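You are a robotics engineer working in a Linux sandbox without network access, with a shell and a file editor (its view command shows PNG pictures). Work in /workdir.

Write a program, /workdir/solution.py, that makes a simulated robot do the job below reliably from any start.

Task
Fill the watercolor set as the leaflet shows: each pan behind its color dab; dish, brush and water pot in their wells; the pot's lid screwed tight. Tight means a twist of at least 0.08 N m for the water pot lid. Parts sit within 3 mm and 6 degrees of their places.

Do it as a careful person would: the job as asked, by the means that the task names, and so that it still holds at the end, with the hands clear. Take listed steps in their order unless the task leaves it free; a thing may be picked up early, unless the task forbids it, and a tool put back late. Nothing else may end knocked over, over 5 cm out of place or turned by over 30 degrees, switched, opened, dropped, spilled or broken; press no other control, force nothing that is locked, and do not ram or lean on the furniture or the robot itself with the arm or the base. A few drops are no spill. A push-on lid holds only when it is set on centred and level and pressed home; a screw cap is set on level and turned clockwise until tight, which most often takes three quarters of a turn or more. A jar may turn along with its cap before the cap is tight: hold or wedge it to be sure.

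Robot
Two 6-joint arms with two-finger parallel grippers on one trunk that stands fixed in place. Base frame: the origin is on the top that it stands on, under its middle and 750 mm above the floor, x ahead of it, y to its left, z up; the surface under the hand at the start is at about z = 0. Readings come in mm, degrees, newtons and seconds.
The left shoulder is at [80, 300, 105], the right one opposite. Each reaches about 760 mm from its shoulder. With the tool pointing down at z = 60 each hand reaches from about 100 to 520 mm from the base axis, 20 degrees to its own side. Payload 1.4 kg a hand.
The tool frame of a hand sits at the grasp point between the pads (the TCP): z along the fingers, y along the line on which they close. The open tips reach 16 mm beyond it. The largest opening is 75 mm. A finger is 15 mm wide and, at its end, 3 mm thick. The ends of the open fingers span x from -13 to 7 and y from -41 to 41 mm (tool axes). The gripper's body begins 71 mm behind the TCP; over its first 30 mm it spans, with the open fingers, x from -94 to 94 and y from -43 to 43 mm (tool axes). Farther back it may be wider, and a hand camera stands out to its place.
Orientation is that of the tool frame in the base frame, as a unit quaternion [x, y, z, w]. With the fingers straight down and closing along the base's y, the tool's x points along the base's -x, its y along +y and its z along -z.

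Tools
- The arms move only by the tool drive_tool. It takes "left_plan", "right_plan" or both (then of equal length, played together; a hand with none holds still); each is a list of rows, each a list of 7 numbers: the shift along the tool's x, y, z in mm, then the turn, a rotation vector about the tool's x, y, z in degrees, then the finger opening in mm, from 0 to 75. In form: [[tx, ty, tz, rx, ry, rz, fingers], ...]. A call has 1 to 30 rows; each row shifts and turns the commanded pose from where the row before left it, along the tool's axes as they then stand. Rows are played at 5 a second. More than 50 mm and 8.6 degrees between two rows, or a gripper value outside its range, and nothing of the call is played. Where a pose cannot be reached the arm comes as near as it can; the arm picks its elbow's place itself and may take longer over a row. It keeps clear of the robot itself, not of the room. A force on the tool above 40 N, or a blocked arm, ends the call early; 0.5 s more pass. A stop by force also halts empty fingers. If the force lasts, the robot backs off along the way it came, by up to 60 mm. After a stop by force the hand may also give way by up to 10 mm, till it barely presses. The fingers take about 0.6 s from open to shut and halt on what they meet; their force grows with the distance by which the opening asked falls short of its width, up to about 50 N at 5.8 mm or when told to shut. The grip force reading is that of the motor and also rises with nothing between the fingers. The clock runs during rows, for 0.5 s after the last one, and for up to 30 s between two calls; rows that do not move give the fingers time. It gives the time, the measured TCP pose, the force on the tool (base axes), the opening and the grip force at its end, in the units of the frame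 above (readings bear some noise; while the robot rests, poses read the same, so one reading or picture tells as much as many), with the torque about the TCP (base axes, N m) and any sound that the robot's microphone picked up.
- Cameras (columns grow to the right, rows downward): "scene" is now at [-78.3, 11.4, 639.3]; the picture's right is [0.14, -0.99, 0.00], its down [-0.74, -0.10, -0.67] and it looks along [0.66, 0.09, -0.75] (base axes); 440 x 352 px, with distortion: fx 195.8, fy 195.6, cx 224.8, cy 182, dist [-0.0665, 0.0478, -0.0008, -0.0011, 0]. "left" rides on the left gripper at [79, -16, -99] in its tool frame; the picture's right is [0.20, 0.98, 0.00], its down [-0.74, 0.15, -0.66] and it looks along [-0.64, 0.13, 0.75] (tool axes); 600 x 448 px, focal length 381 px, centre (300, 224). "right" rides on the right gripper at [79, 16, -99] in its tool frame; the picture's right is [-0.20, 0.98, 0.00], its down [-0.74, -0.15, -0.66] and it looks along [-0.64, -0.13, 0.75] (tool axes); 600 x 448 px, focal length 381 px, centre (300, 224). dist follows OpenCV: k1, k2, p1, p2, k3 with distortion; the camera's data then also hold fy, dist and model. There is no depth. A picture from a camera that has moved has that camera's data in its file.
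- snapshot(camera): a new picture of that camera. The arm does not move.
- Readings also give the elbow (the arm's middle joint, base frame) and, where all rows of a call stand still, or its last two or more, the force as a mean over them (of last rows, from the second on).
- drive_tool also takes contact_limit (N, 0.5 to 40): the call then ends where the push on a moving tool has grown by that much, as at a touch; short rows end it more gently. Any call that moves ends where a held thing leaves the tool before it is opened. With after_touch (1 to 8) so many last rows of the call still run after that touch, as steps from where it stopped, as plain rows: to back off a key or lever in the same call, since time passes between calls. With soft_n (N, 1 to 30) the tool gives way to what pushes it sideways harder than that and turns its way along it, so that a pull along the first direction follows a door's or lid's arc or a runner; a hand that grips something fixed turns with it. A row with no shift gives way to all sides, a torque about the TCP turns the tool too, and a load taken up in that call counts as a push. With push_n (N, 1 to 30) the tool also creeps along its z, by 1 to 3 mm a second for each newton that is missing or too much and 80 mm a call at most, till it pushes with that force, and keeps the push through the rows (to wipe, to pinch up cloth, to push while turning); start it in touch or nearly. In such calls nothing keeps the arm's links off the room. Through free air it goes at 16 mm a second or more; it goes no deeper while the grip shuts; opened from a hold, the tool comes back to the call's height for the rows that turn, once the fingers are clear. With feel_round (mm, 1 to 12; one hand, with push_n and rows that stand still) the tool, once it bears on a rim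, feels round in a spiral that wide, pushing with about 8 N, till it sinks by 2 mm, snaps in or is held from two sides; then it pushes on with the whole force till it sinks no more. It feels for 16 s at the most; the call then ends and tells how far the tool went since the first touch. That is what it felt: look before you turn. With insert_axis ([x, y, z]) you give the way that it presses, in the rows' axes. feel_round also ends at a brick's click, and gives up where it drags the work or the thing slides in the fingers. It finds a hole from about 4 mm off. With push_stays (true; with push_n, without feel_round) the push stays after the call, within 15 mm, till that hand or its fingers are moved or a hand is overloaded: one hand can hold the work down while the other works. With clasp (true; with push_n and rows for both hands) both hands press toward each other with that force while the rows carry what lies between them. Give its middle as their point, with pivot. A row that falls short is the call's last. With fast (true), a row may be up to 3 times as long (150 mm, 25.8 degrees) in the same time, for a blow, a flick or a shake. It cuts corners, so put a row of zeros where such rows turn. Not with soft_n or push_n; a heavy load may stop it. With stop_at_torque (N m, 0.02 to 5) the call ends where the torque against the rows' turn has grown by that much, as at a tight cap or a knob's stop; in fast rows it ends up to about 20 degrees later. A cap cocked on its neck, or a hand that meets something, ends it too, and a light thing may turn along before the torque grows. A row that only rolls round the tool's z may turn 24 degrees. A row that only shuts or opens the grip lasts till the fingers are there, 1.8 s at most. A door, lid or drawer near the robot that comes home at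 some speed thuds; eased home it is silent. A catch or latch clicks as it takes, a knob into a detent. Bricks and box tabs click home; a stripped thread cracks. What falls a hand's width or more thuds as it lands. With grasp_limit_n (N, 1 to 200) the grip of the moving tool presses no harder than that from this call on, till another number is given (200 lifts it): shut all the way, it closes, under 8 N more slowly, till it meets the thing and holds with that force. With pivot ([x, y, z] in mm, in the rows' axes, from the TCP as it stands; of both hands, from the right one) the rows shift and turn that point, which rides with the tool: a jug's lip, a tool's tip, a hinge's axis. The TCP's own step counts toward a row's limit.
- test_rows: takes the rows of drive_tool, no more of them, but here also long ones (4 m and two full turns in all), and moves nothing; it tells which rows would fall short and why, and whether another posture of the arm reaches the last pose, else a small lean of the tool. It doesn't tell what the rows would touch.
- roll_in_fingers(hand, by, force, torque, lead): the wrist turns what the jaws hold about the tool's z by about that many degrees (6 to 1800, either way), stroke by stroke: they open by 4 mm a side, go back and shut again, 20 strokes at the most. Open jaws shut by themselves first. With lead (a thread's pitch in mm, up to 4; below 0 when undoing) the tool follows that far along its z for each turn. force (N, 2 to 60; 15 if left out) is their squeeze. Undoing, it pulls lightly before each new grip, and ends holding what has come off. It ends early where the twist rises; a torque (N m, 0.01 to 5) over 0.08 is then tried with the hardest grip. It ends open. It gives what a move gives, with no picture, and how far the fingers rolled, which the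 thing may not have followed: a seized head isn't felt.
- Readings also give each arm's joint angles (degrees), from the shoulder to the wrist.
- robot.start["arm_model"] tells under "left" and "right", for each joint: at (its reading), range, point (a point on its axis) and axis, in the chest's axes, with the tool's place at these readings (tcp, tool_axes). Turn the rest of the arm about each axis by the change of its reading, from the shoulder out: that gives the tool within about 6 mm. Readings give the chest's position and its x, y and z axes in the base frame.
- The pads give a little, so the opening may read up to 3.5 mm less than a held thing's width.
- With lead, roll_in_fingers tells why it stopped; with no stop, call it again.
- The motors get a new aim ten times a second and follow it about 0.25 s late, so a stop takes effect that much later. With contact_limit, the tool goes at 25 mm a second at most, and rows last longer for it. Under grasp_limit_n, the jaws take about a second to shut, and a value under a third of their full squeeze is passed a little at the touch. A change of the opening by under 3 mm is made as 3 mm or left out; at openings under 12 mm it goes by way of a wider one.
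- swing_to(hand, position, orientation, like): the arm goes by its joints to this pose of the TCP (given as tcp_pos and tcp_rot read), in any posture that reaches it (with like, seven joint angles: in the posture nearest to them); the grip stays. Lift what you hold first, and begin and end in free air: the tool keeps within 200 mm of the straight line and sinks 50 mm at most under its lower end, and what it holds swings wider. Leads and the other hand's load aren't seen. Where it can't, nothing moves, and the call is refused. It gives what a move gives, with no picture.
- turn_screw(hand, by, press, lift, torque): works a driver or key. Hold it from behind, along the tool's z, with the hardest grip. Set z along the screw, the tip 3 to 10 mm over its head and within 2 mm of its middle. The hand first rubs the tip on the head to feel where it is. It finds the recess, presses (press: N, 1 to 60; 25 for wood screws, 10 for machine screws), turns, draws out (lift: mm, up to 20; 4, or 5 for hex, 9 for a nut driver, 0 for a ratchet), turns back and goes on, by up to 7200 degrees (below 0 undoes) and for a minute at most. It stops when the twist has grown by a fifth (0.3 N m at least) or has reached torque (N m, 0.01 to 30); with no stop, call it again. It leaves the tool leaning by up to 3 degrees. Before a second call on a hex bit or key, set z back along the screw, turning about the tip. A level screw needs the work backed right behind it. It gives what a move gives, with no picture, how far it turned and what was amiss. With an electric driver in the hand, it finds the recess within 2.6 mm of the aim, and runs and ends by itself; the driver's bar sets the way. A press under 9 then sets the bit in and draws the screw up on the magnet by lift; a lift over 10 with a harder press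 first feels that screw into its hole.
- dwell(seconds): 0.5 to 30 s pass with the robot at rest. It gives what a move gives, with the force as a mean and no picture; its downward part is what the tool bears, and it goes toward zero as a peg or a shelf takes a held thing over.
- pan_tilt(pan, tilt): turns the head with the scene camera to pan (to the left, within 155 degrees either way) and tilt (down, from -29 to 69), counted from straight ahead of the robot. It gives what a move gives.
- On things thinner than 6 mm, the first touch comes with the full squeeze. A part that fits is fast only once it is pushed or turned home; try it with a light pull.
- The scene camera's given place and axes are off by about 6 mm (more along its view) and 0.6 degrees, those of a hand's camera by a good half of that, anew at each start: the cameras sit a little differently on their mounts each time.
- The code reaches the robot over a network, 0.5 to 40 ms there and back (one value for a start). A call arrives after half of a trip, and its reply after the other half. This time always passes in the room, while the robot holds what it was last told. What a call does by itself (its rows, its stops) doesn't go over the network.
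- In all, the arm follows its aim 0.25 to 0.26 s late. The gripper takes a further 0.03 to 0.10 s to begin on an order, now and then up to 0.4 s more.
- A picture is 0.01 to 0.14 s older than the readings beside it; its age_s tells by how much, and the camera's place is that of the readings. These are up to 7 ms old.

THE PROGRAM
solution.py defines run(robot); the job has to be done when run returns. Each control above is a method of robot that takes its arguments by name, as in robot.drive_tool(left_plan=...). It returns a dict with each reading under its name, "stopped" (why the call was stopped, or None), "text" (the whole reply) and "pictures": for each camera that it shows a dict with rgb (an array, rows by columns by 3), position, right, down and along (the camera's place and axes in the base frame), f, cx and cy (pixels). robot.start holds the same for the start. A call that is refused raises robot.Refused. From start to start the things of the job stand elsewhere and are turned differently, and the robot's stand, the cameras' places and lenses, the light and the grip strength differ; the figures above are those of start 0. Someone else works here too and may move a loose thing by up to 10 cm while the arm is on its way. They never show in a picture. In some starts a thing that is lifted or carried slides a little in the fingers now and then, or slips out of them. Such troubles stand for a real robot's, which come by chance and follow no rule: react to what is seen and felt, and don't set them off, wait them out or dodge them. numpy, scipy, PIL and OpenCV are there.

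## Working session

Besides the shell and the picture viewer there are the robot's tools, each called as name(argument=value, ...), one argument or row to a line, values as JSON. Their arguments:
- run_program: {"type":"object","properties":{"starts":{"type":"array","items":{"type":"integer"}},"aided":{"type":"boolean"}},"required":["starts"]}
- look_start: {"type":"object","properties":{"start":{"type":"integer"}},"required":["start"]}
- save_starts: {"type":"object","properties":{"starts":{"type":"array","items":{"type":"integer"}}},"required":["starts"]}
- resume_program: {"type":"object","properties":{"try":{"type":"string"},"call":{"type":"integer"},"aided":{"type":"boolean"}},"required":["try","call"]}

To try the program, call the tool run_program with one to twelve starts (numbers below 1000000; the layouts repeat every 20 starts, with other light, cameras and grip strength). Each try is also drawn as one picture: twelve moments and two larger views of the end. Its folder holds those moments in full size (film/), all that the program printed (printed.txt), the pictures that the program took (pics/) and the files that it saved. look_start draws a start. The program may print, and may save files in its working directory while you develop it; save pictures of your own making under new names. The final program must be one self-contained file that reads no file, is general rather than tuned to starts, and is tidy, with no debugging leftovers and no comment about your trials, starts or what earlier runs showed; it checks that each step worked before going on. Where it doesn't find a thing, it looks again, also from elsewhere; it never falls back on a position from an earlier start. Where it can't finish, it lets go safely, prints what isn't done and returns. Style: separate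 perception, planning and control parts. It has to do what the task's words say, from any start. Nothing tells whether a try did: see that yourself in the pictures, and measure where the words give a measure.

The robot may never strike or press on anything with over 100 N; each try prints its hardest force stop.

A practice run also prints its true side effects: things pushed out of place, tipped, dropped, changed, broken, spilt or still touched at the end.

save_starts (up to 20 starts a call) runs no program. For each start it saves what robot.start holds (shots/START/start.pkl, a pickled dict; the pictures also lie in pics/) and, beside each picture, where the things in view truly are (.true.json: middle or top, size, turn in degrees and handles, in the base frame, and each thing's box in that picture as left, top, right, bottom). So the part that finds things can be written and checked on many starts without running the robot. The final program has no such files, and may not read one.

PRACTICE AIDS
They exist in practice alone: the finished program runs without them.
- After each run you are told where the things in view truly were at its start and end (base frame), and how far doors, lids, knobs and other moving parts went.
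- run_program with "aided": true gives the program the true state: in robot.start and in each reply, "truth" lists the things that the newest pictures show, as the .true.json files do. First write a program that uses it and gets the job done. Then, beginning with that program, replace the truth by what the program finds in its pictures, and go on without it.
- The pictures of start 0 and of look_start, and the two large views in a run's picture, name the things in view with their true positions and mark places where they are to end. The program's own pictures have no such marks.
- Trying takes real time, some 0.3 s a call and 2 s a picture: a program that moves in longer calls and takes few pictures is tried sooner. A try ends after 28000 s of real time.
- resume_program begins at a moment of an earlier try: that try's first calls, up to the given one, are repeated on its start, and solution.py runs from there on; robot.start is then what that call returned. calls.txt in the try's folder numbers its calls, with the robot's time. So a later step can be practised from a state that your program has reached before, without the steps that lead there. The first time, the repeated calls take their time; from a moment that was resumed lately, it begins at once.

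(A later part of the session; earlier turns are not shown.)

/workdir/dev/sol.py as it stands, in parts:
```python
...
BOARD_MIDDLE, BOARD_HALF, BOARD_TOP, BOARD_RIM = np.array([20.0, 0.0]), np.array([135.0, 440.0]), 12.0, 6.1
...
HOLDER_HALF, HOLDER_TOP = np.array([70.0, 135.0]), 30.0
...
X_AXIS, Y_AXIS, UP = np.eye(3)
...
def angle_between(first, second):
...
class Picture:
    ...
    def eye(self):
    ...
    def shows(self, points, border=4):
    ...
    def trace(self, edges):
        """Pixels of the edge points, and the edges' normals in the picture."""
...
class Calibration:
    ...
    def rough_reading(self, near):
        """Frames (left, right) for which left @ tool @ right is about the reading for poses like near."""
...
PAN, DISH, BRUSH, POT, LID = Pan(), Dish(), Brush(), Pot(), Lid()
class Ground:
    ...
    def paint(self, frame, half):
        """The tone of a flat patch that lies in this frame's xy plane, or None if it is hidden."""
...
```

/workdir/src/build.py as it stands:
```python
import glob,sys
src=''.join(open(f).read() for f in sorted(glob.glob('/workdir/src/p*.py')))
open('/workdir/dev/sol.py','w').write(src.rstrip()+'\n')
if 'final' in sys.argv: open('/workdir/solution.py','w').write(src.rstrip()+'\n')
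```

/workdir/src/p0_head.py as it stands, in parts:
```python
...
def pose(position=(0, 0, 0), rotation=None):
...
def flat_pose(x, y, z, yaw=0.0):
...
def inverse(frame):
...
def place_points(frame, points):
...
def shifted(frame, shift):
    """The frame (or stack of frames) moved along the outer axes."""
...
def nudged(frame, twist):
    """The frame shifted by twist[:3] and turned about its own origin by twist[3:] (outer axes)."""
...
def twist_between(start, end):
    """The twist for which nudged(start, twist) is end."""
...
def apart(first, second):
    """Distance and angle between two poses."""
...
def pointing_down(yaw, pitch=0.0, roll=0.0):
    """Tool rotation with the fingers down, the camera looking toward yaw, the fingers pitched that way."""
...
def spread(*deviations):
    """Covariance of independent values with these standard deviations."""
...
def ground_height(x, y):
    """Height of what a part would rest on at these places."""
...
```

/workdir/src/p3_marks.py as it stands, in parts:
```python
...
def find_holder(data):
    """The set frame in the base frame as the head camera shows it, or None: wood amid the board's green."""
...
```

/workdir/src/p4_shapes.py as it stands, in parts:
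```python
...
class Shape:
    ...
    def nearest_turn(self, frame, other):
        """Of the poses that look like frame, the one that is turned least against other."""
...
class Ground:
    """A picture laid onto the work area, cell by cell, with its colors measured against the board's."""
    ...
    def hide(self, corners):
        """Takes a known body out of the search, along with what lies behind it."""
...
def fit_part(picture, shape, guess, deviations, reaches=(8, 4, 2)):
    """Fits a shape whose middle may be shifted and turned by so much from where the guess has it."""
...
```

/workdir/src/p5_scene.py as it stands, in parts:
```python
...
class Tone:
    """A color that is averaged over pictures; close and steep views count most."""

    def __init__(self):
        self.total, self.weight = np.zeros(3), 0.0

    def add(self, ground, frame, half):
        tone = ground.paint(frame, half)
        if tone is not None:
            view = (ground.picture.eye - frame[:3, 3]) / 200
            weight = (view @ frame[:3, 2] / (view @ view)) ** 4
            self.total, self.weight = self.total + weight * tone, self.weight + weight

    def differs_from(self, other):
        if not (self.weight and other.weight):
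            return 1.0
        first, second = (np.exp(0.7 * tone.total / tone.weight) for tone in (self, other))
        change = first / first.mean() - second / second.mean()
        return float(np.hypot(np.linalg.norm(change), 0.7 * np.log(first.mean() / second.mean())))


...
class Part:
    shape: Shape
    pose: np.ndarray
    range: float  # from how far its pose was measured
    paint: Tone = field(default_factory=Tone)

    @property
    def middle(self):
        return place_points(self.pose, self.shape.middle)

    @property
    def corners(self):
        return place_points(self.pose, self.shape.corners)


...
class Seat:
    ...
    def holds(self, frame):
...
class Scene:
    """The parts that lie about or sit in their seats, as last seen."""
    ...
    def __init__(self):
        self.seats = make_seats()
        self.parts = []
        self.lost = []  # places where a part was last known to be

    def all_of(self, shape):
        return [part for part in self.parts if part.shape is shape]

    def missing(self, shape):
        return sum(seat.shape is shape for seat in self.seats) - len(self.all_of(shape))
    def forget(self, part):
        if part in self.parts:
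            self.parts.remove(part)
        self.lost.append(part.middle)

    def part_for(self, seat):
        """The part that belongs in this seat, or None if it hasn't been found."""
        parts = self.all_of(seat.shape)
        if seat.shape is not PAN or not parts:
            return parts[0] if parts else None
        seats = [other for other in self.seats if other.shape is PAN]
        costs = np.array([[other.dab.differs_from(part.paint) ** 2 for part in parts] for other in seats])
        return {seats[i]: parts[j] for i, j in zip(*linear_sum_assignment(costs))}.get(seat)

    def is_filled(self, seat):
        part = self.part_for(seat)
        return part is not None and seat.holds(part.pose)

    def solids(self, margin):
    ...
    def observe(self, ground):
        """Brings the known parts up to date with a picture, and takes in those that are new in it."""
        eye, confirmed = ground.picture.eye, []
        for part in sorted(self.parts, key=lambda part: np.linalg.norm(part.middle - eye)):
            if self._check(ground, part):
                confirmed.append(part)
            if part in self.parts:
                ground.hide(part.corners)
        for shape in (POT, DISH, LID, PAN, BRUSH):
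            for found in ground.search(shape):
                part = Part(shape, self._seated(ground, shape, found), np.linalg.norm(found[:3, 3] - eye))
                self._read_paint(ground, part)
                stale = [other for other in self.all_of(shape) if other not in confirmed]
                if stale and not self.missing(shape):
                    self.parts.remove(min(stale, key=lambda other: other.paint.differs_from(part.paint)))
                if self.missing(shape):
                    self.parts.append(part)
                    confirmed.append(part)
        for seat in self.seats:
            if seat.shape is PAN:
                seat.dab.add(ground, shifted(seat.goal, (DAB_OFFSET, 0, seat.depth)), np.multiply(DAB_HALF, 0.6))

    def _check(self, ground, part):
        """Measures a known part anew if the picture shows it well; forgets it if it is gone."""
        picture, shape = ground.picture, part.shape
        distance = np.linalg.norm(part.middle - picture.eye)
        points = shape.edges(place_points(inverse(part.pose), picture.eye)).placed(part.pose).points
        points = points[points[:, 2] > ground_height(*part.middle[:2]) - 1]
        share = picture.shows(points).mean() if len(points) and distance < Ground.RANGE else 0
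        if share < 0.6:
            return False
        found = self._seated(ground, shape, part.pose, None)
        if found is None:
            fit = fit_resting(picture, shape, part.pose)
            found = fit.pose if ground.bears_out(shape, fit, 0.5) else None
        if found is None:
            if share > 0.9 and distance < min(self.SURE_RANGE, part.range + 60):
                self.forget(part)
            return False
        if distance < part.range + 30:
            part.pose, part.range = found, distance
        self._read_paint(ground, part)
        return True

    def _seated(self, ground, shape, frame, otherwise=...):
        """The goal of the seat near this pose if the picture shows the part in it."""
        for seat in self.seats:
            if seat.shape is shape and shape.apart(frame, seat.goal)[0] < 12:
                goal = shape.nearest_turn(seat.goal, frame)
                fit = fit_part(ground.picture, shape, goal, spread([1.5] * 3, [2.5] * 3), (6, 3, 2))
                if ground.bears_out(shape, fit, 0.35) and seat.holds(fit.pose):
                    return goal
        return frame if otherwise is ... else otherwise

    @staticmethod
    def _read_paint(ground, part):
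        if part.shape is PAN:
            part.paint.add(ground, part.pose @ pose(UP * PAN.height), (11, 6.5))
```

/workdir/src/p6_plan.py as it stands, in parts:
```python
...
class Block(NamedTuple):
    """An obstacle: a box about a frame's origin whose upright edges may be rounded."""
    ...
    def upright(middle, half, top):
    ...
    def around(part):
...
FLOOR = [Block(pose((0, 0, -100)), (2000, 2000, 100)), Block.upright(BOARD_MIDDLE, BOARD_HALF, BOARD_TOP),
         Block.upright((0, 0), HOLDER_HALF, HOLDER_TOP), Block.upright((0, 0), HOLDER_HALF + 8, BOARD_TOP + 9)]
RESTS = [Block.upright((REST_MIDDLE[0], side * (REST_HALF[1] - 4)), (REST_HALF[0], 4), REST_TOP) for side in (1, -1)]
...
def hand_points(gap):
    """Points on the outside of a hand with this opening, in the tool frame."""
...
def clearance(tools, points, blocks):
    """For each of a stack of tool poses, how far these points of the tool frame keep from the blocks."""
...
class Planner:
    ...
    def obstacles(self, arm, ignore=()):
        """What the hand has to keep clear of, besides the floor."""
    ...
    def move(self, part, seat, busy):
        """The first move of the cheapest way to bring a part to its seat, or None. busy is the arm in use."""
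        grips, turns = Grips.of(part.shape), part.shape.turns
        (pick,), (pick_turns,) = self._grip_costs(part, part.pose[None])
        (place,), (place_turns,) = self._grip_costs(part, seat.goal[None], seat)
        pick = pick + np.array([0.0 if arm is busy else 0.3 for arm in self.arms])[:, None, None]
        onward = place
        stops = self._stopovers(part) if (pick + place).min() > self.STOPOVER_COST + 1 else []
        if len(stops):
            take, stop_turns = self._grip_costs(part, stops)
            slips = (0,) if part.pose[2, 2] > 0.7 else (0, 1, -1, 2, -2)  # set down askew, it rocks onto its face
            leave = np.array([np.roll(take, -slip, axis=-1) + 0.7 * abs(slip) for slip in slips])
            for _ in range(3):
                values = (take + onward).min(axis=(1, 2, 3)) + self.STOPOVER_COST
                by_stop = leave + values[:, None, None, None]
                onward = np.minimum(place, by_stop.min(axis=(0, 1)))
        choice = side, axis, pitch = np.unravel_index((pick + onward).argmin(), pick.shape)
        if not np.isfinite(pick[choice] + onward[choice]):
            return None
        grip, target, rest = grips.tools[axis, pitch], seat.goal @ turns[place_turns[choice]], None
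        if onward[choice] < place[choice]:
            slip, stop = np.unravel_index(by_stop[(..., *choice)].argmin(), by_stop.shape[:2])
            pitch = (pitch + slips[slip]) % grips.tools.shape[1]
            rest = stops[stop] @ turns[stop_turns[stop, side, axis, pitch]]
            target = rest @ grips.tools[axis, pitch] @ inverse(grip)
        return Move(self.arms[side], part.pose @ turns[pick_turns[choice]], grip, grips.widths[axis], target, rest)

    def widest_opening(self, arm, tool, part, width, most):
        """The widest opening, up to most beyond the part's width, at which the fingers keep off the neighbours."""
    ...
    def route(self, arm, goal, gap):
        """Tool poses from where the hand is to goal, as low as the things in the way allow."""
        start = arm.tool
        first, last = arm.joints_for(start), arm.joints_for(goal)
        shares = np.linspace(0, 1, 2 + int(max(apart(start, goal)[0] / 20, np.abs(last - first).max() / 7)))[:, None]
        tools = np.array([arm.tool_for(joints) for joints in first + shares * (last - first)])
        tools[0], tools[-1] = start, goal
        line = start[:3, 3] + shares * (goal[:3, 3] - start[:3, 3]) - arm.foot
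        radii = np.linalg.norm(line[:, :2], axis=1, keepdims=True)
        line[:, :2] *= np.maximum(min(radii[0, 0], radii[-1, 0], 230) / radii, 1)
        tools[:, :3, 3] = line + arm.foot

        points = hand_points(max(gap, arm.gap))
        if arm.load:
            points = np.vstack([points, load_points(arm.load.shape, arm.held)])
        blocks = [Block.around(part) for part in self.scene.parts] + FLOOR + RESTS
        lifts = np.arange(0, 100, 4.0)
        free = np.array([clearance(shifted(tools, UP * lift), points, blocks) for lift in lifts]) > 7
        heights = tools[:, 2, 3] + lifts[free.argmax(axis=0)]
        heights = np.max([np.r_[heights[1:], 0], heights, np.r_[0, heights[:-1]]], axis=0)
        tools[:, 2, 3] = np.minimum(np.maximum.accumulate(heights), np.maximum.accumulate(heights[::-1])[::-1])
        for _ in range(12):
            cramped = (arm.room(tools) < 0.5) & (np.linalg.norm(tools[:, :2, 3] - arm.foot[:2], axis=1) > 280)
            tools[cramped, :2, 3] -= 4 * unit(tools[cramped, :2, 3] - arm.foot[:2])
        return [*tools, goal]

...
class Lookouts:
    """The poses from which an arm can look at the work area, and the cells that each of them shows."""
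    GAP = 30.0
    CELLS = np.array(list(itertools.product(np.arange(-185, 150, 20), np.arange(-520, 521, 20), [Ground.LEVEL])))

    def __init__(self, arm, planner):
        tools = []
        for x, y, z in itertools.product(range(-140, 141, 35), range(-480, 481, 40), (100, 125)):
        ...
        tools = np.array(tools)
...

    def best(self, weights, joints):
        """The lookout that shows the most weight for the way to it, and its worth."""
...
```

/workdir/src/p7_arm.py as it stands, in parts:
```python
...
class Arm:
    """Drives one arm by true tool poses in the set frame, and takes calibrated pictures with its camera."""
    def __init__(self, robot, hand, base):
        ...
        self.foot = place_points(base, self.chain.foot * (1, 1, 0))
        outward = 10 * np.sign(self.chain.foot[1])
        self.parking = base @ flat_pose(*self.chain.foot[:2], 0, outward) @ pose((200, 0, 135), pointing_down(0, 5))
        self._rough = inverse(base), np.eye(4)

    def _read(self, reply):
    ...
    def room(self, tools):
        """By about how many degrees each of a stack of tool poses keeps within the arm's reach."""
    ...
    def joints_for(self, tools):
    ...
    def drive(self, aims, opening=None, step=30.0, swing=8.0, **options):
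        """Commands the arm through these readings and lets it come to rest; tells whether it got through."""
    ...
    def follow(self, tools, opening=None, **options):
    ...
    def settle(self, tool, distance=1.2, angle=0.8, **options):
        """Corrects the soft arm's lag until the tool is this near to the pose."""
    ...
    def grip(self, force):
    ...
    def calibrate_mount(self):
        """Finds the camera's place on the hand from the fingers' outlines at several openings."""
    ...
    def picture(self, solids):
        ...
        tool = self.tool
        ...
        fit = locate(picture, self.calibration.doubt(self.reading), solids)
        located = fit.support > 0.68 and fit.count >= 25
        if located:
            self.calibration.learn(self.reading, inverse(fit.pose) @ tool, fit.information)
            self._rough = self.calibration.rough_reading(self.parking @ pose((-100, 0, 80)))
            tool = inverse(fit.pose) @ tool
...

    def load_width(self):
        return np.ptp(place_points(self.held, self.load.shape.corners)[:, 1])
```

View /workdir/start0/pics/000_scene.png

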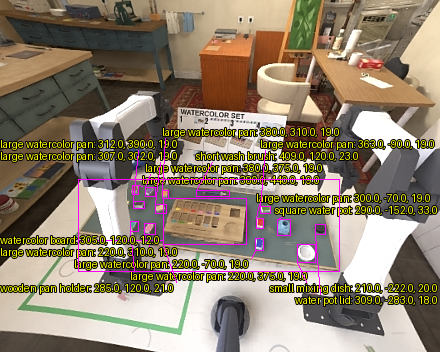

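```bash
cd /workdir; python3 - <<'EOF'
import re
def sub(f,a,b,cnt=1):
    s=open(f).read(); assert a in s,(f,a); open(f,'w').write(s.replace(a,b,cnt))
f='src/p5_scene.py'
sub(f,"    range: float  # from how far its pose was measured\n","    range: float  # from how far its pose was measured; infinite while the pose is only expected\n")
sub(f,"""        self.parts = []
        self.lost = []  # places where a part was last known to be

    def all_of(self, shape):
        return [part for part in self.parts if part.shape is shape]
""","""        self.parts = []
        self.carried = []
        self.lost = []  # places where a part was last known to be

    def all_of(self, shape):
        return [part for part in self.parts + self.carried if part.shape is shape]
""")
sub(f,"""        if part in self.parts:
            self.parts.remove(part)
        self.lost.append(part.middle)
""","""        self.parts.remove(part)
        self.lost.append(part.middle)

    def take(self, part):
        self.parts.remove(part)
        self.carried.append(part)

    def put(self, part, expected):
        self.carried.remove(part)
        self.parts.append(part)
        part.pose, part.range = expected, np.inf
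""")
sub(f,"return part is not None and seat.holds(part.pose)","return part is not None and part.range < np.inf and seat.holds(part.pose)")
sub(f,"""                part = Part(shape, self._seated(ground, shape, found), np.linalg.norm(found[:3, 3] - eye))
""","""                seated = self._seated(ground, shape, found)
                part = Part(shape, found if seated is None else seated, np.linalg.norm(found[:3, 3] - eye))
""")
sub(f,"eye, confirmed = ground.picture.eye, []","eye, confirmed = ground.picture.eye, list(self.carried)")
sub(f,"self._seated(ground, shape, part.pose, None)","self._seated(ground, shape, part.pose)")
sub(f,"""    def _seated(self, ground, shape, frame, otherwise=...):
        \"\"\"The goal of the seat near this pose if the picture shows the part in it.\"\"\"""","""    def _seated(self, ground, shape, frame):
        \"\"\"The goal of the seat near this pose if the picture shows the part in it, else None.\"\"\"""")
sub(f,"        return frame if otherwise is ... else otherwise\n","        return None\n")
f='src/p7_arm.py'
sub(f,"""        outward = 10 * np.sign(self.chain.foot[1])
        self.parking = base @ flat_pose(*self.chain.foot[:2], 0, outward) @ pose((200, 0, 135), pointing_down(0, 5))
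        self._rough = inverse(base), np.eye(4)
""","""        side = np.sign(self.chain.foot[1])
        outward = side * np.degrees(np.arcsin(np.clip((300 - side * self.foot[1]) / 220, 0.1, 0.9)))
        self.parking = flat_pose(*self.foot, outward) @ pose((220, 0, 130), pointing_down(0, 5))
        self.fixes = 0  # how many pictures have calibrated the arm
        self._rough = inverse(base), np.eye(4)
""")
sub(f,"""        located = fit.support > 0.68 and fit.count >= 25
        if located:
""","""        located = fit.support > 0.68 and fit.count >= 25 if self.fixes > 2 else fit.support > 0.78 and fit.count >= 120
        if located:
            self.fixes += 1
""")
sub(f,"self._rough = self.calibration.rough_reading(self.parking @ pose((-100, 0, 80)))","self._rough = self.calibration.rough_reading(self._midway)")
sub(f,"""        self.fixes = 0 ""","""        inward = np.degrees(np.arctan2(-self.foot[1], -self.foot[0])) / 2
        self._midway = flat_pose(*self.foot, inward) @ pose((330, 0, 55), pointing_down(inward / -2, 5))
        self.fixes = 0 """)
EOF
cat > src/p8_job.py <<'EOF'

# ======================================================================================
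# Control: the job
# ======================================================================================

class Setback(Exception):
    """A step did not work; the job looks at the scene again and goes on from there."""


class Job:
    ATTEMPTS = 8
    LIFT = 16.0  # a load waits this high over its well

    def __init__(self, robot, base):
        self.scene = Scene()
        self.arms = [Arm(robot, hand, base) for hand in ("left", "right")]
        self.planner = Planner(self.scene, self.arms)
        self.lookouts = {}
        self.busy = None  # the arm that is not parked
        self.unseen = Lookouts.LIKELIHOOD.copy()
        self.lid_tight = False

    # ---- moving and looking

    def use(self, arm):
        if self.busy not in (None, arm):
            self.travel(self.busy, self.busy.parking, Lookouts.GAP)
        self.busy = arm

    def travel(self, arm, tool, opening=None):
        self.use(arm)
        if not arm.follow(self.planner.route(arm, tool, opening or arm.gap), opening):
            raise Setback("the arm was stopped on its way")

    def look(self, arm):
        picture, located = arm.picture(self.scene.solids(1.5))
        if not located and arm.fixes < 3:
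            return
        ground = Ground(picture, arm.board_color)
        arm.board_color = ground.board_color
        if arm.load:
            arm.measure_load(picture)
            ground.hide(place_points(picture.camera @ inverse(arm.mount) @ arm.held, arm.load.shape.corners))
        self.scene.observe(ground)

    def visit(self, arm, index):
        lookouts = self.lookouts[arm]
        self.travel(arm, lookouts.tools[index], Lookouts.GAP)
        self.look(arm)
        self.unseen[lookouts.shows[index]] *= 0.05

    def prepare(self):
        """Draws both hands back, then calibrates each arm on views of the holder from several sides."""
        for arm in self.arms:
            arm.follow([shifted(arm.tool, -100 * X_AXIS)])
            arm.calibrate_mount()
            arm.follow(self.planner.route(arm, arm.parking, arm.gap))
        for arm in self.arms:
            self.lookouts[arm] = Lookouts(arm, self.planner)
            for index in self.lookouts[arm].around_holder(10):
                self.visit(arm, index)
                if arm.fixes >= 5:
                    break
            self.lookouts[arm] = Lookouts(arm, self.planner)

    def search(self, found, looks=24):
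        """Looks around, first near where a part was lost, until found() holds."""
        for _ in range(looks):
            if found():
                return True
            if self.scene.lost:
                self.unseen = Lookouts.LIKELIHOOD + sum(Lookouts.near(place, 70) for place in self.scene.lost) * 30
                self.scene.lost.clear()
            self.visit(*self.best_lookout(self.unseen))
        return found()

    def best_lookout(self, weights):
        options = [(arm, *self.lookouts[arm].best(weights, arm.joints_for(arm.tool))) for arm in self.arms]
        return max(options, key=lambda option: option[2] * (1 if option[0] is self.busy else 0.6))[:2]

    def inspect(self, part):
        """Makes sure of a part's pose with a close look, or else forgets the part."""
        part.range = np.inf
        for _ in range(3):
            if part not in self.scene.parts or part.range < np.inf:
                return
            self.visit(*self.best_lookout(Lookouts.near(part.middle, 20)))
        if part in self.scene.parts and part.range == np.inf:
            self.scene.forget(part)

    # ---- handling

    def pick(self, part, seat, move):
        arm, shape = move.arm, part.shape
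        opening = self.planner.widest_opening(arm, move.start @ move.grip, part, move.width, 25)
        self.travel(arm, move.start @ move.grip @ pose(-UP * Planner.HOVER), opening)
        self.look(arm)
        if self.scene.part_for(seat) is not part or np.any(np.greater(shape.apart(part.pose, move.start), 8)):
            raise Setback(f"the {shape.name} is not as it was seen before")
        start = shape.nearest_turn(part.pose, move.start)
        tool = start @ move.grip
        arm.settle(tool @ pose(-UP * (shape.height - shape.grip_height + 10)), 2.0, 1.5)
        arm.settle(tool, contact_limit=12)
        arm.grip(shape.grip_force)
        if not -4.5 < arm.gap - move.width < 2.5:
            arm.drive([], opening)
            arm.follow([tool @ pose(-UP * Planner.HOVER)])
            self.inspect(part)
            raise Setback(f"the fingers missed the {shape.name}")
        twist = twist_between(inverse(move.grip), inverse(arm.tool) @ start)
        arm.load, arm.held = part, nudged(inverse(move.grip), twist * (1, 0, 1, 0, 1, 0))
        self.scene.take(part)
        if not arm.follow([shifted(tool, UP * 25)]):
            raise Setback(f"the {shape.name} could not be lifted")

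    def carry(self, arm, frame):
        """Brings the load to this pose and sees there how it lies in the fingers."""
        self.travel(arm, frame @ inverse(arm.held))
        self.look(arm)

    def insert(self, arm, seat, target):
        for signs in self.planner.ways_in(arm, seat, target):
            above, *path = [frame @ inverse(arm.held) for frame in self.planner.entry(seat, target, signs)]
            arm.settle(above)
            arm.follow(path, step=2.5, swing=3.0)
            if (arm.tool @ arm.held)[2, 3] - target[2, 3] < 2.2:
                return
            arm.follow([above])
            self.carry(arm, shifted(target, UP * (seat.depth + self.LIFT)))
        raise Setback(f"the {seat.name} does not go into its well")

    def lay(self, arm, target):
        """Lowers the load onto what it is to rest on."""
        tool = target @ inverse(arm.held)
        arm.settle(shifted(tool, UP * 5))
        arm.settle(tool, contact_limit=12)

    def release(self, arm, expected):
        part, tool = arm.load, arm.tool
        opening = self.planner.widest_opening(arm, tool, part, arm.load_width(), 13)
        arm.drive([], opening)
        arm.load = None
        self.scene.put(part, expected)
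        arm.follow([shifted(tool, UP * 12), shifted(tool, UP * 12) @ pose(UP * (12 - Planner.HOVER))])
        arm.drive([], max(opening, part.shape.half[1] * 2 + 25))
        self.look(arm)
        if part in self.scene.parts and part.range == np.inf:
            self.inspect(part)

    def transfer(self, part, seat, move):
        arm = move.arm
        self.pick(part, seat, move)
        self.carry(arm, shifted(move.target, UP * (self.LIFT + (seat.depth if move.rest is None else 0))))
        if move.rest is not None:
            self.lay(arm, move.target)
        elif seat.shape is BRUSH:
            self.lay(arm, shifted(move.target, UP * 2.5))
        elif seat.shape is LID:
            self.screw(arm, move.target)
        else:
            self.insert(arm, seat, move.target)
        self.release(arm, move.target if move.rest is None else move.rest)

    def recover(self):
        """Frees the hand after a setback."""
        arm = self.busy
        if arm.load:
            part, frame = arm.load, arm.tool @ arm.held
            if arm.gap > arm.load_width() - 5:
                self.release(arm, frame)
            else:
                arm.load = None
                self.scene.put(part, frame)
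                self.scene.forget(part)

    def fill(self, seat):
        for _ in range(self.ATTEMPTS):
            try:
                self.search(lambda: not any(self.scene.missing(other.shape) for other in self.scene.seats))
                part = self.scene.part_for(seat)
                if part is None or self.scene.is_filled(seat):
                    return
                move = self.planner.move(part, seat, self.busy)
                if move is None:
                    self.inspect(part)
                else:
                    self.transfer(part, seat, move)
            except Setback as setback:
                print(f"{seat.name}: {setback}")
                self.recover()

    def screw(self, arm, target):
        raise NotImplementedError

    def finish(self):
        self.travel(self.busy, self.busy.parking, Lookouts.GAP)


def run(robot):
    holder = find_holder(robot.start["pictures"]["scene"])
    job = Job(robot, inverse(holder))
    job.prepare()
    for seat in job.scene.seats[:-1]:
        job.fill(seat)
    job.finish()
EOF
python3 - <<'EOF'
def sub(f,a,b,cnt=1):
    s=open(f).read(); assert a in s,(f,a); open(f,'w').write(s.replace(a,b,cnt))
f='/workdir/src/p6_plan.py'
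sub(f,"""range(-520, 521, 20), [Ground.LEVEL])))
""" .replace("range(-520","np.arange(-520"),"""np.arange(-520, 521, 20), [Ground.LEVEL])))
    ON_HOLDER = (np.abs(CELLS[:, :2]) < HOLDER_HALF).all(axis=1)
    LIKELIHOOD = np.where((np.abs(CELLS[:, :2] - BOARD_MIDDLE) < BOARD_HALF).all(axis=1), 1.0, 0.15)
""")
sub(f,"""    def best(self, weights, joints):""","""    @classmethod
    def near(cls, place, radius):
        \"\"\"Weights that fall off with a cell's distance from this place.\"\"\"
        return np.exp(-(np.linalg.norm(cls.CELLS[:, :2] - place[:2], axis=1) / radius) ** 2)

    def around_holder(self, count):
        \"\"\"High lookouts that show much of the holder, each in a posture unlike those before.\"\"\"
        shown = (self.shows @ self.ON_HOLDER.astype(float)) * (self.tools[:, 2, 3] > 110)
        chosen, good = [shown.argmax()], np.flatnonzero(shown > 0.6 * shown.max())
        while len(chosen) < count:
            unlike = np.linalg.norm(self.joints[good, None] - self.joints[chosen], axis=2).min(axis=1)
            chosen.append(good[(unlike * shown[good]).argmax()])
        return chosen

    def best(self, weights, joints):""")
sub(f,"""    @staticmethod
    def entry(""","""    def ways_in(self, arm, seat, target):
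        \"\"\"The corners (or edges) with which the load may dip into its well, the easiest first.\"\"\"
        ways = [(1, 0), (0, 1), (-1, 0), (0, -1)] if seat.shape.round else list(itertools.product((1, -1), repeat=2))

        def ease(signs):
            tools = np.array(self.entry(seat, target, signs)) @ inverse(arm.held)
            beside = clearance(tools, hand_points(arm.load_width()), self.obstacles(arm) + FLOOR).min()
            return min(arm.room(tools).min(), 15) / 15 + min(beside, 3) / 3

        return sorted(ways, key=ease, reverse=True)

    @staticmethod
    def entry(""")
sub(f,"""        blocks = [Block.around(part) for part in self.scene.parts] + FLOOR + RESTS
""","""        blocks = [Block.around(part) for part in self.scene.parts] + FLOOR + RESTS
        blocks += [Block.upright(part.middle[:2], (125, 125), part.corners[:, 2].max())  # it may have been moved
                   for part in self.scene.parts if ground_height(*part.middle[:2]) < HOLDER_TOP]
""")
f='/workdir/src/p7_arm.py'
sub(f,"""    def load_width(self):""","""    def measure_load(self, picture):
        \"\"\"Finds how the load lies in the fingers; it can slide along their faces and turn between them.\"\"\"
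        shape, tool = self.load.shape, picture.camera @ inverse(self.mount)
        axes = np.kron(np.eye(2), tool[:3, :3])
        fit = fit_part(picture, shape, tool @ self.held, axes @ spread([2.5, 0.8, 1.5], [1.5, 5, 2]) @ axes.T, (12, 8, 4, 2))
        if fit.support > 0.6:
            self.held = inverse(tool) @ fit.pose
        return fit

    def load_width(self):""")
EOF
python3 src/build.py; cd dev; python3 -c "
import pickle,sol,pprint
s=pickle.load(open('../shots/0/start.pkl','rb'))
L=pickle.load(open('../runs/004_start0/log.pkl','rb'))
print(type(L),len(L)); e=L[3]; print(type(e), list(e.keys()) if isinstance(e,dict) else [type(x) for x in e])
"; head -c 900 ../shots/0/pics/000_scene.true.json
```

```text
<class 'dict'> 3
{"time_s": 0.0, "things": [{"name": "large watercolor pan", "centre": [380.0, 440.0, 19.0], "size": [22.0, 32.0, 14.0], "yaw": -68.0, "tilt": 0, "foot_top_z": [12.0, 26.0], "box": [132, 185, 138, 194]}, {"name": "large watercolor pan", "centre": [300.0, -70.0, 19.0], "size": [22.0, 32.0, 14.0], "yaw": -89.0, "tilt": 0, "foot_top_z": [12.0, 26.0], "box": [256, 218, 263, 228]}, {"name": "square water pot", "centre": [290.0, -152.0, 33.0], "size": [36.0, 36.0, 41.0], "yaw": 81.0, "tilt": 0, "foot_top_z": [12.0, 53.0], "box": [277, 219, 290, 235]}, {"name": "large watercolor pan", "centre": [220.0, 310.0, 19.0], "size": [22.0, 32.0, 14.0], "yaw": -99.0, "tilt": 0, "foot_top_z": [12.0, 26.0], "box": [144, 223, 155, 234]}, {"name": "large watercolor pan", "centre": [380.0, 375.0, 19.0], "size": [22.0, 32.0, 14.0], "yaw": -110.0, "tilt": 0, "foot_top_z": [12.0, 26.0], "box": [145, 187, 155, 196Traceback (most recent call last):
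  File "<string>", line 5, in <module>
    print(type(L),len(L)); e=L[3]; print(type(e), list(e.keys()) if isinstance(e,dict) else [type(x) for x in e])
                             ~^^^
KeyError: 3
```

```bash
cd /workdir; cat > dev/trace.py <<'EOF'
"""dev-only logging around sol.py"""
import sys, time, pickle, copy, traceback, functools
import numpy as np
import sol
from sol import *
np.set_printoptions(precision=1, suppress=True, linewidth=200)
NAMES={'large watercolor pan':PAN,'square water pot':POT,'small mixing dish':DISH,'short wash brush':BRUSH,'water pot lid':LID}
class G: f=None; n=0; truth=None; origin=None; looks=[]; t=0; pic=0; job=None; t0=time.time()
def log(*a):
    print(f'[{G.n:3d} {G.t:5.0f}s]',*a,file=G.f,flush=True)
def strip(r):
    r=dict(r)
    if 'pictures' in r: r['pictures']={k:{a:b for a,b in v.items() if a!='rgb'} for k,v in r['pictures'].items()}
    return r
class Rec:
    def __init__(s,robot):
        s.robot=robot; s.start=robot.start; s.Refused=robot.Refused; s.calls=[]
        s.note(robot.start)
    def note(s,r):
        t=r.get('truth')
        if t:
            G.truth=t if isinstance(t,list) else t.get('things',t)
            if G.origin is None:
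                for x in G.truth:
                    if x['name']=='short wash brush': G.origin=np.array([x['centre'][0]-124.3,x['centre'][1],0])
                for x in G.truth:
                    if x['name']=='wooden pan holder': G.origin=np.array([x['centre'][0],x['centre'][1],0])
        G.t=r.get('t',G.t)
    def __getattr__(s,name):
        def call(**k):
            r=getattr(s.robot,name)(**k); G.n+=1
            s.calls.append((name,k,strip(r))); s.note(r)
            if name=='snapshot': G.pic+=1
            if r.get('stopped'): log('   STOP',name,str(r['stopped'])[:150])
            if 'sound' in r.get('text','').lower() or 'heard' in r.get('text','').lower(): log('   SOUND',[l for l in r['text'].split('\n') if 'sound' in l.lower() or 'heard' in l.lower()])
            return r
        return call
def true_near(shape,mid):
    if not G.truth or G.origin is None: return None
    c=[(np.linalg.norm(np.array(x['centre'])-G.origin-mid),i) for i,x in enumerate(G.truth) if NAMES.get(x['name']) is shape]
    if not c: return None
    d,i=min(c); x=G.truth[i]
    return (np.array(x['centre'])-G.origin,x['yaw'],x['tilt']) if d<25 else None
def desc(shape,fr):
    m=place_points(fr,shape.middle); yaw=np.degrees(np.arctan2(fr[1,0],fr[0,0])); tilt=angle_between(fr[:3,2],UP)
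    s=f'{shape.name} {m} y{yaw:.0f} t{tilt:.0f}'
    t=true_near(shape,m)
    if t:
        dy=(yaw-t[1]+45)%90-45
        s+=f' ERR{m-t[0]} dy{0 if shape.round else dy:.1f} tt{t[2]}'
    return s
def wrap(cls,name,before=None,after=None):
    old=getattr(cls,name)
    @functools.wraps(old)
    def new(self,*a,**k):
        c=before(self,*a,**k) if before else None
        t=time.process_time()
        r=old(self,*a,**k)
        if after: after(self,r,c,time.process_time()-t,*a,**k)
        return r
    setattr(cls,name,new)
def install():
    old=sol.locate
    def locate(p,d,s):
        G.fit=old(p,d,s); return G.fit
    sol.locate=locate
    def b_look(job,arm):
        G.job=job
        return {p:(p.pose.copy(),p.range) for p in job.scene.parts}, arm.tool, (None if arm.held is None else arm.held.copy())
    def a_look(job,r,c,dt,arm):
        old,tool,held=c; f=G.fit
        log(f'look {arm.hand} pic{G.pic} at {arm.tool[:3,3]} sup {f.support:.2f} n {f.count} corr {twist_between(tool,arm.tool)} cpu {dt:.1f} parts {len(job.scene.parts)}')
        for p in job.scene.parts:
            if p not in old: log('     new',desc(p.shape,p.pose),f'r{p.range:.0f}')
            elif p.range!=old[p][1] and (old[p][1]==np.inf or p.range<190 and ground_height(*p.middle[:2])<25 or p.shape.apart(p.pose,old[p][0])[0]>3): log('     upd',desc(p.shape,p.pose),f'r{p.range:.0f}')
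        for p in old:
            if p not in job.scene.parts: log('     GONE',desc(p.shape,p.pose))
        if arm.load: log('     held',desc(arm.load.shape,G.camera@inverse(arm.mount)@arm.held),'d',twist_between(held,arm.held),f'sup {G.hfit.support:.2f} n {G.hfit.count}')
        G.looks.append(dict(pic=G.pic,n=G.n,hand=arm.hand,camera=G.camera,mount=arm.mount,gap=arm.gap,board=arm.board_color,before=[(p.shape.name,*old[p]) for p in old],
            after=[(p.shape.name,p.pose,p.range,p.paint.total,p.paint.weight) for p in job.scene.parts],load=arm.load and arm.load.shape.name,held0=held,held=arm.held,truth=G.truth,origin=G.origin,
            dabs=[(s.dab.total,s.dab.weight) for s in job.scene.seats[:12]]))
    wrap(Job,'look',b_look,a_look)
    def a_pic(arm,r,c,dt,*a): G.camera=r[0].camera
    wrap(Arm,'picture',None,a_pic)
    old_fp=sol.fit_part
    def a_ml(arm,r,c,dt,*a): G.hfit=r
    wrap(Arm,'measure_load',None,a_ml)
    def a_move(pl,m,c,dt,part,seat,*a,**k):
        if m is None: log('PLAN none',seat and seat.name); return
        t0,t1=m.start@m.grip,m.target@m.grip
        log(f'PLAN {seat and seat.name}: {m.arm.hand} w{m.width} {desc(part.shape,part.pose)} tilt {angle_between(t0[:3,2],-UP):.0f}->{angle_between(t1[:3,2],-UP):.0f} rest {None if m.rest is None else m.rest[:3,3]} cpu {dt:.1f}')
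    wrap(Planner,'move',None,a_move)
    def a_settle(arm,r,c,dt,tool,*a,**k): log(f'   settle {G.n-c} calls err {twist_between(tool,arm.tool)} F {arm.force}')
    wrap(Arm,'settle',lambda *a,**k:G.n,a_settle)
    def a_follow(arm,r,c,dt,tools,*a,**k):
        if len(tools)>1: log(f'   follow {len(tools)} err {twist_between(tools[-1],arm.tool)} F {arm.force} gap {arm.gap}')
    wrap(Arm,'follow',None,a_follow)
    wrap(Arm,'grip',None,lambda arm,*a,**k: log(f'   grip gap {arm.gap}'))
    wrap(Arm,'calibrate_mount',lambda arm:arm.mount,lambda arm,r,c,dt: log('mount',twist_between(c,arm.mount)))
    wrap(Job,'release',lambda job,arm,e: log('   release',twist_between(e,arm.tool@arm.held)))
    wrap(Job,'recover',lambda job,*a: log('RECOVER',sys.exc_info()[1]))
def run(robot,main=None):
    G.f=open('log.txt','w'); install(); rec=Rec(robot)
    try: (main or sol.run)(rec)
    except Exception:
        traceback.print_exc(file=G.f); traceback.print_exc(limit=-3)
    finally:
        log('END real',round(time.time()-G.t0),'cpu',round(time.process_time())); G.f.flush()
        pickle.dump(dict(start=robot.start,calls=rec.calls,looks=G.looks),open('rec.pkl','wb'))
EOF
cat > dev/wrapper.py <<'EOF'
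import sys
sys.path.insert(0, '/workdir/dev')
import importlib.util
spec = importlib.util.spec_from_file_location('devtrace', '/workdir/dev/trace.py')
devtrace = importlib.util.module_from_spec(spec); sys.modules['devtrace'] = devtrace; spec.loader.exec_module(devtrace)
def run(robot):
    devtrace.run(robot)
EOF
mv dev/trace.py dev/devtrace.py
cat > dev/wrapper.py <<'EOF'
import sys
sys.path.insert(0, '/workdir/dev')
import devtrace
def run(robot):
    devtrace.run(robot)
EOF
cp dev/wrapper.py solution.py
cat > dev/t_fake.py <<'EOF'
# dry run with an ideal fake robot (no pictures) to catch exceptions in planning
import pickle,time,sys
from sol import *
s=pickle.load(open(f'/workdir/shots/{sys.argv[1]}/start.pkl','rb'))
class R:
    start=s
    class Refused(Exception): pass
job=Job(R,inverse(find_holder(s['pictures']['scene'])))
np.set_printoptions(precision=1,suppress=True)
for arm in job.arms:
    t=time.time(); L=Lookouts(arm,job.planner); print(arm.hand,len(L.tools),time.time()-t,arm.parking[:3,3],arm.room(arm.parking),arm.room(arm._midway))
    for i in L.around_holder(6): print('  ',L.tools[i][:3,3],L.joints[i],(L.shows[i]&L.ON_HOLDER).sum())
    print(len(job.planner.route(arm,arm.parking,30)), 'cover',(L.shows.any(0)&(L.LIKELIHOOD==1)).sum(),(L.LIKELIHOOD==1).sum())
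EOF
cd dev; python3 t_fake.py 0; python3 t_fake.py 13
```

```text
left 1362 0.20787739753723145 [-37.3 300.  130. ] 15.416894218548904 29.549173655440867
   [-35.   0. 125.] [ 36.6   1.7 102.9  75.4  90.   43.1] 54
   [-70.  40. 125.] [ 42.1 -21.  120.9  65.1  90.   -0. ] 46
   [  0.   0. 125.] [38.5 10.5 93.1 76.4 90.  -0. ] 46
   [-70.   0. 125.] [ 49.7 -13.  115.   68.3 101.5  49.1] 52
   [ -70. -120.  125.] [ 63.5   9.   93.8  67.5 101.4  49.1] 35
   [  0. -80. 125.] [44.  19.9 81.1 79.  90.  44.7] 38
13 cover 514 559
right 850 0.11798882484436035 [   2.7 -450.   130. ] 15.447539197785588 29.51847126750907
   [-70. -40. 125.] [ 69.4  30.   65.4  74.7 101.4  49.1] 51
   [ -70. -120.  125.] [ 69.8  22.   78.2  79.8  90.  -44.8] 31
   [-35. -40. 125.] [65.  31.9 62.9 70.2 90.  -0. ] 35
   [ -70. -120.  125.] [ 64.7  12.2  89.9  68.  101.4  49.1] 31
   [   0. -120.  125.] [54.9 18.7 82.  64.3 90.  -0. ] 34
   [-105.    0.  125.] [ 75.5  38.3  52.1  79.7 101.4  49.1] 37
8 cover 348 559
left 931 0.12568974494934082 [-17.2 402.1 130. ] 15.358713988304558 29.430913624175872
   [-70.   0. 125.] [ 66.5  30.1  65.3  74.9 101.4  49.1] 53
   [-35.  80. 125.] [56.2 15.3 86.5 63.3 90.   0. ] 36
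   [-70. -40. 125.] [68.4 39.2 51.  74.8 90.   0. ] 33
   [-70.  80. 125.] [ 61.1  12.7  89.3  68.2 101.4  49.1] 32
   [  0.  40. 125.] [55.2 28.  68.8 68.2 90.   0. ] 36
   [-70.  40. 125.] [ 64.   20.9  78.7  70.7 101.4  49.1] 47
8 cover 372 559
right 1251 0.1434783935546875 [ -31.2 -300.   130. ] 15.405513020618713 29.516588013348823
   [-35.   0. 125.] [41.6 12.2 91.1 76.8 90.  44.1] 54
   [-70. -40. 125.] [ 54.3   0.7 103.9  75.4  90.  -43. ] 34
   [-35. -40. 125.] [ 41.8  -4.8 108.5  61.4  90.   -0. ] 46
   [  0.   0. 125.] [43.  21.1 79.5 79.4 90.  -0. ] 44
   [-70. -40. 125.] [ 47.4  -8.8 111.6  67.4 101.4  49.1] 45
   [-70. 120. 125.] [ 64.   20.8  78.8  70.6 101.4  49.1] 36
10 cover 479 559
```

run_program(
  starts=[0],
  aided=true,
)

```text
start 0: the program ran to its end; ended at 3282 s after 1788 calls; force stops 0; side effects: none; picture: runs/007_start0/film.png
truly, at the start (base frame, mm): large watercolor pan middle [380.0, 440.0, 19.0], turned -68.0 degrees; large watercolor pan middle [300.0, -70.0, 19.0], turned -89.0 degrees; square water pot middle [290.0, -152.0, 33.0], turned 81.0 degrees; large watercolor pan middle [220.0, 310.0, 19.0], turned -99.0 degrees; large watercolor pan middle [380.0, 375.0, 19.0], turned -110.0 degrees; short wash brush middle [409.0, 120.0, 23.0], turned -90.0 degrees; large watercolor pan middle [220.0, -70.0, 19.0], turned -95.0 degrees; large watercolor pan middle [220.0, 375.0, 19.0], turned -94.0 degrees; large watercolor pan middle [363.0, -90.0, 19.0], turned 19.0 degrees; large watercolor pan middle [307.0, 302.0, 19.0], turned -143.0 degrees; small mixing dish middle [210.0, -222.0, 20.0], turned 155.0 degrees; large watercolor pan middle [312.0, 390.0, 19.0], turned -175.0 degrees;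 large watercolor pan middle [380.0, 310.0, 19.0], turned -76.0 degrees; water pot lid middle [309.0, -283.0, 18.0], turned 88.0 degrees; watercolor board middle [305.0, 120.0, 12.0], turned -90.0 degrees; wooden pan holder middle [285.0, 120.0, 21.0], turned -90.0 degrees
truly, at the end (base frame, mm): large watercolor pan middle [279.0, 146.0, 31.0], turned -90.0 degrees; large watercolor pan middle [331.0, 233.0, 31.0], turned -90.0 degrees; large watercolor pan middle [331.0, 175.0, 31.0], turned -90.0 degrees; square water pot middle [290.0, -152.0, 33.0], turned 81.0 degrees; large watercolor pan middle [331.0, 146.0, 31.0], turned -90.0 degrees; large watercolor pan middle [331.0, 117.0, 31.0], turned -90.0 degrees; short wash brush middle [233.0, 162.0, 29.0], turned -90.0 degrees; large watercolor pan middle [332.0, 88.0, 31.0], turned -90.0 degrees; large watercolor pan middle [279.0, 233.0, 31.0], turned -90.0 degrees; large watercolor pan middle [279.0, 117.0, 31.0], turned -90.0 degrees; large watercolor pan middle [279.0, 204.0, 31.0], turned -90.0 degrees; large watercolor pan middle [279.0, 175.0, 31.0], turned -90.0 degrees; small mixing dish middle [255.0, 27.0, 33.0], turned -158.0 degrees; large watercolor pan middle [280.0, 87.0, 31.0], turned 90.0 degrees; large watercolor pan middle [331.0, 204.0, 31.0], turned -90.0 degrees; water pot lid middle [309.0, -283.0, 18.0], turned 88.0 degrees
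```

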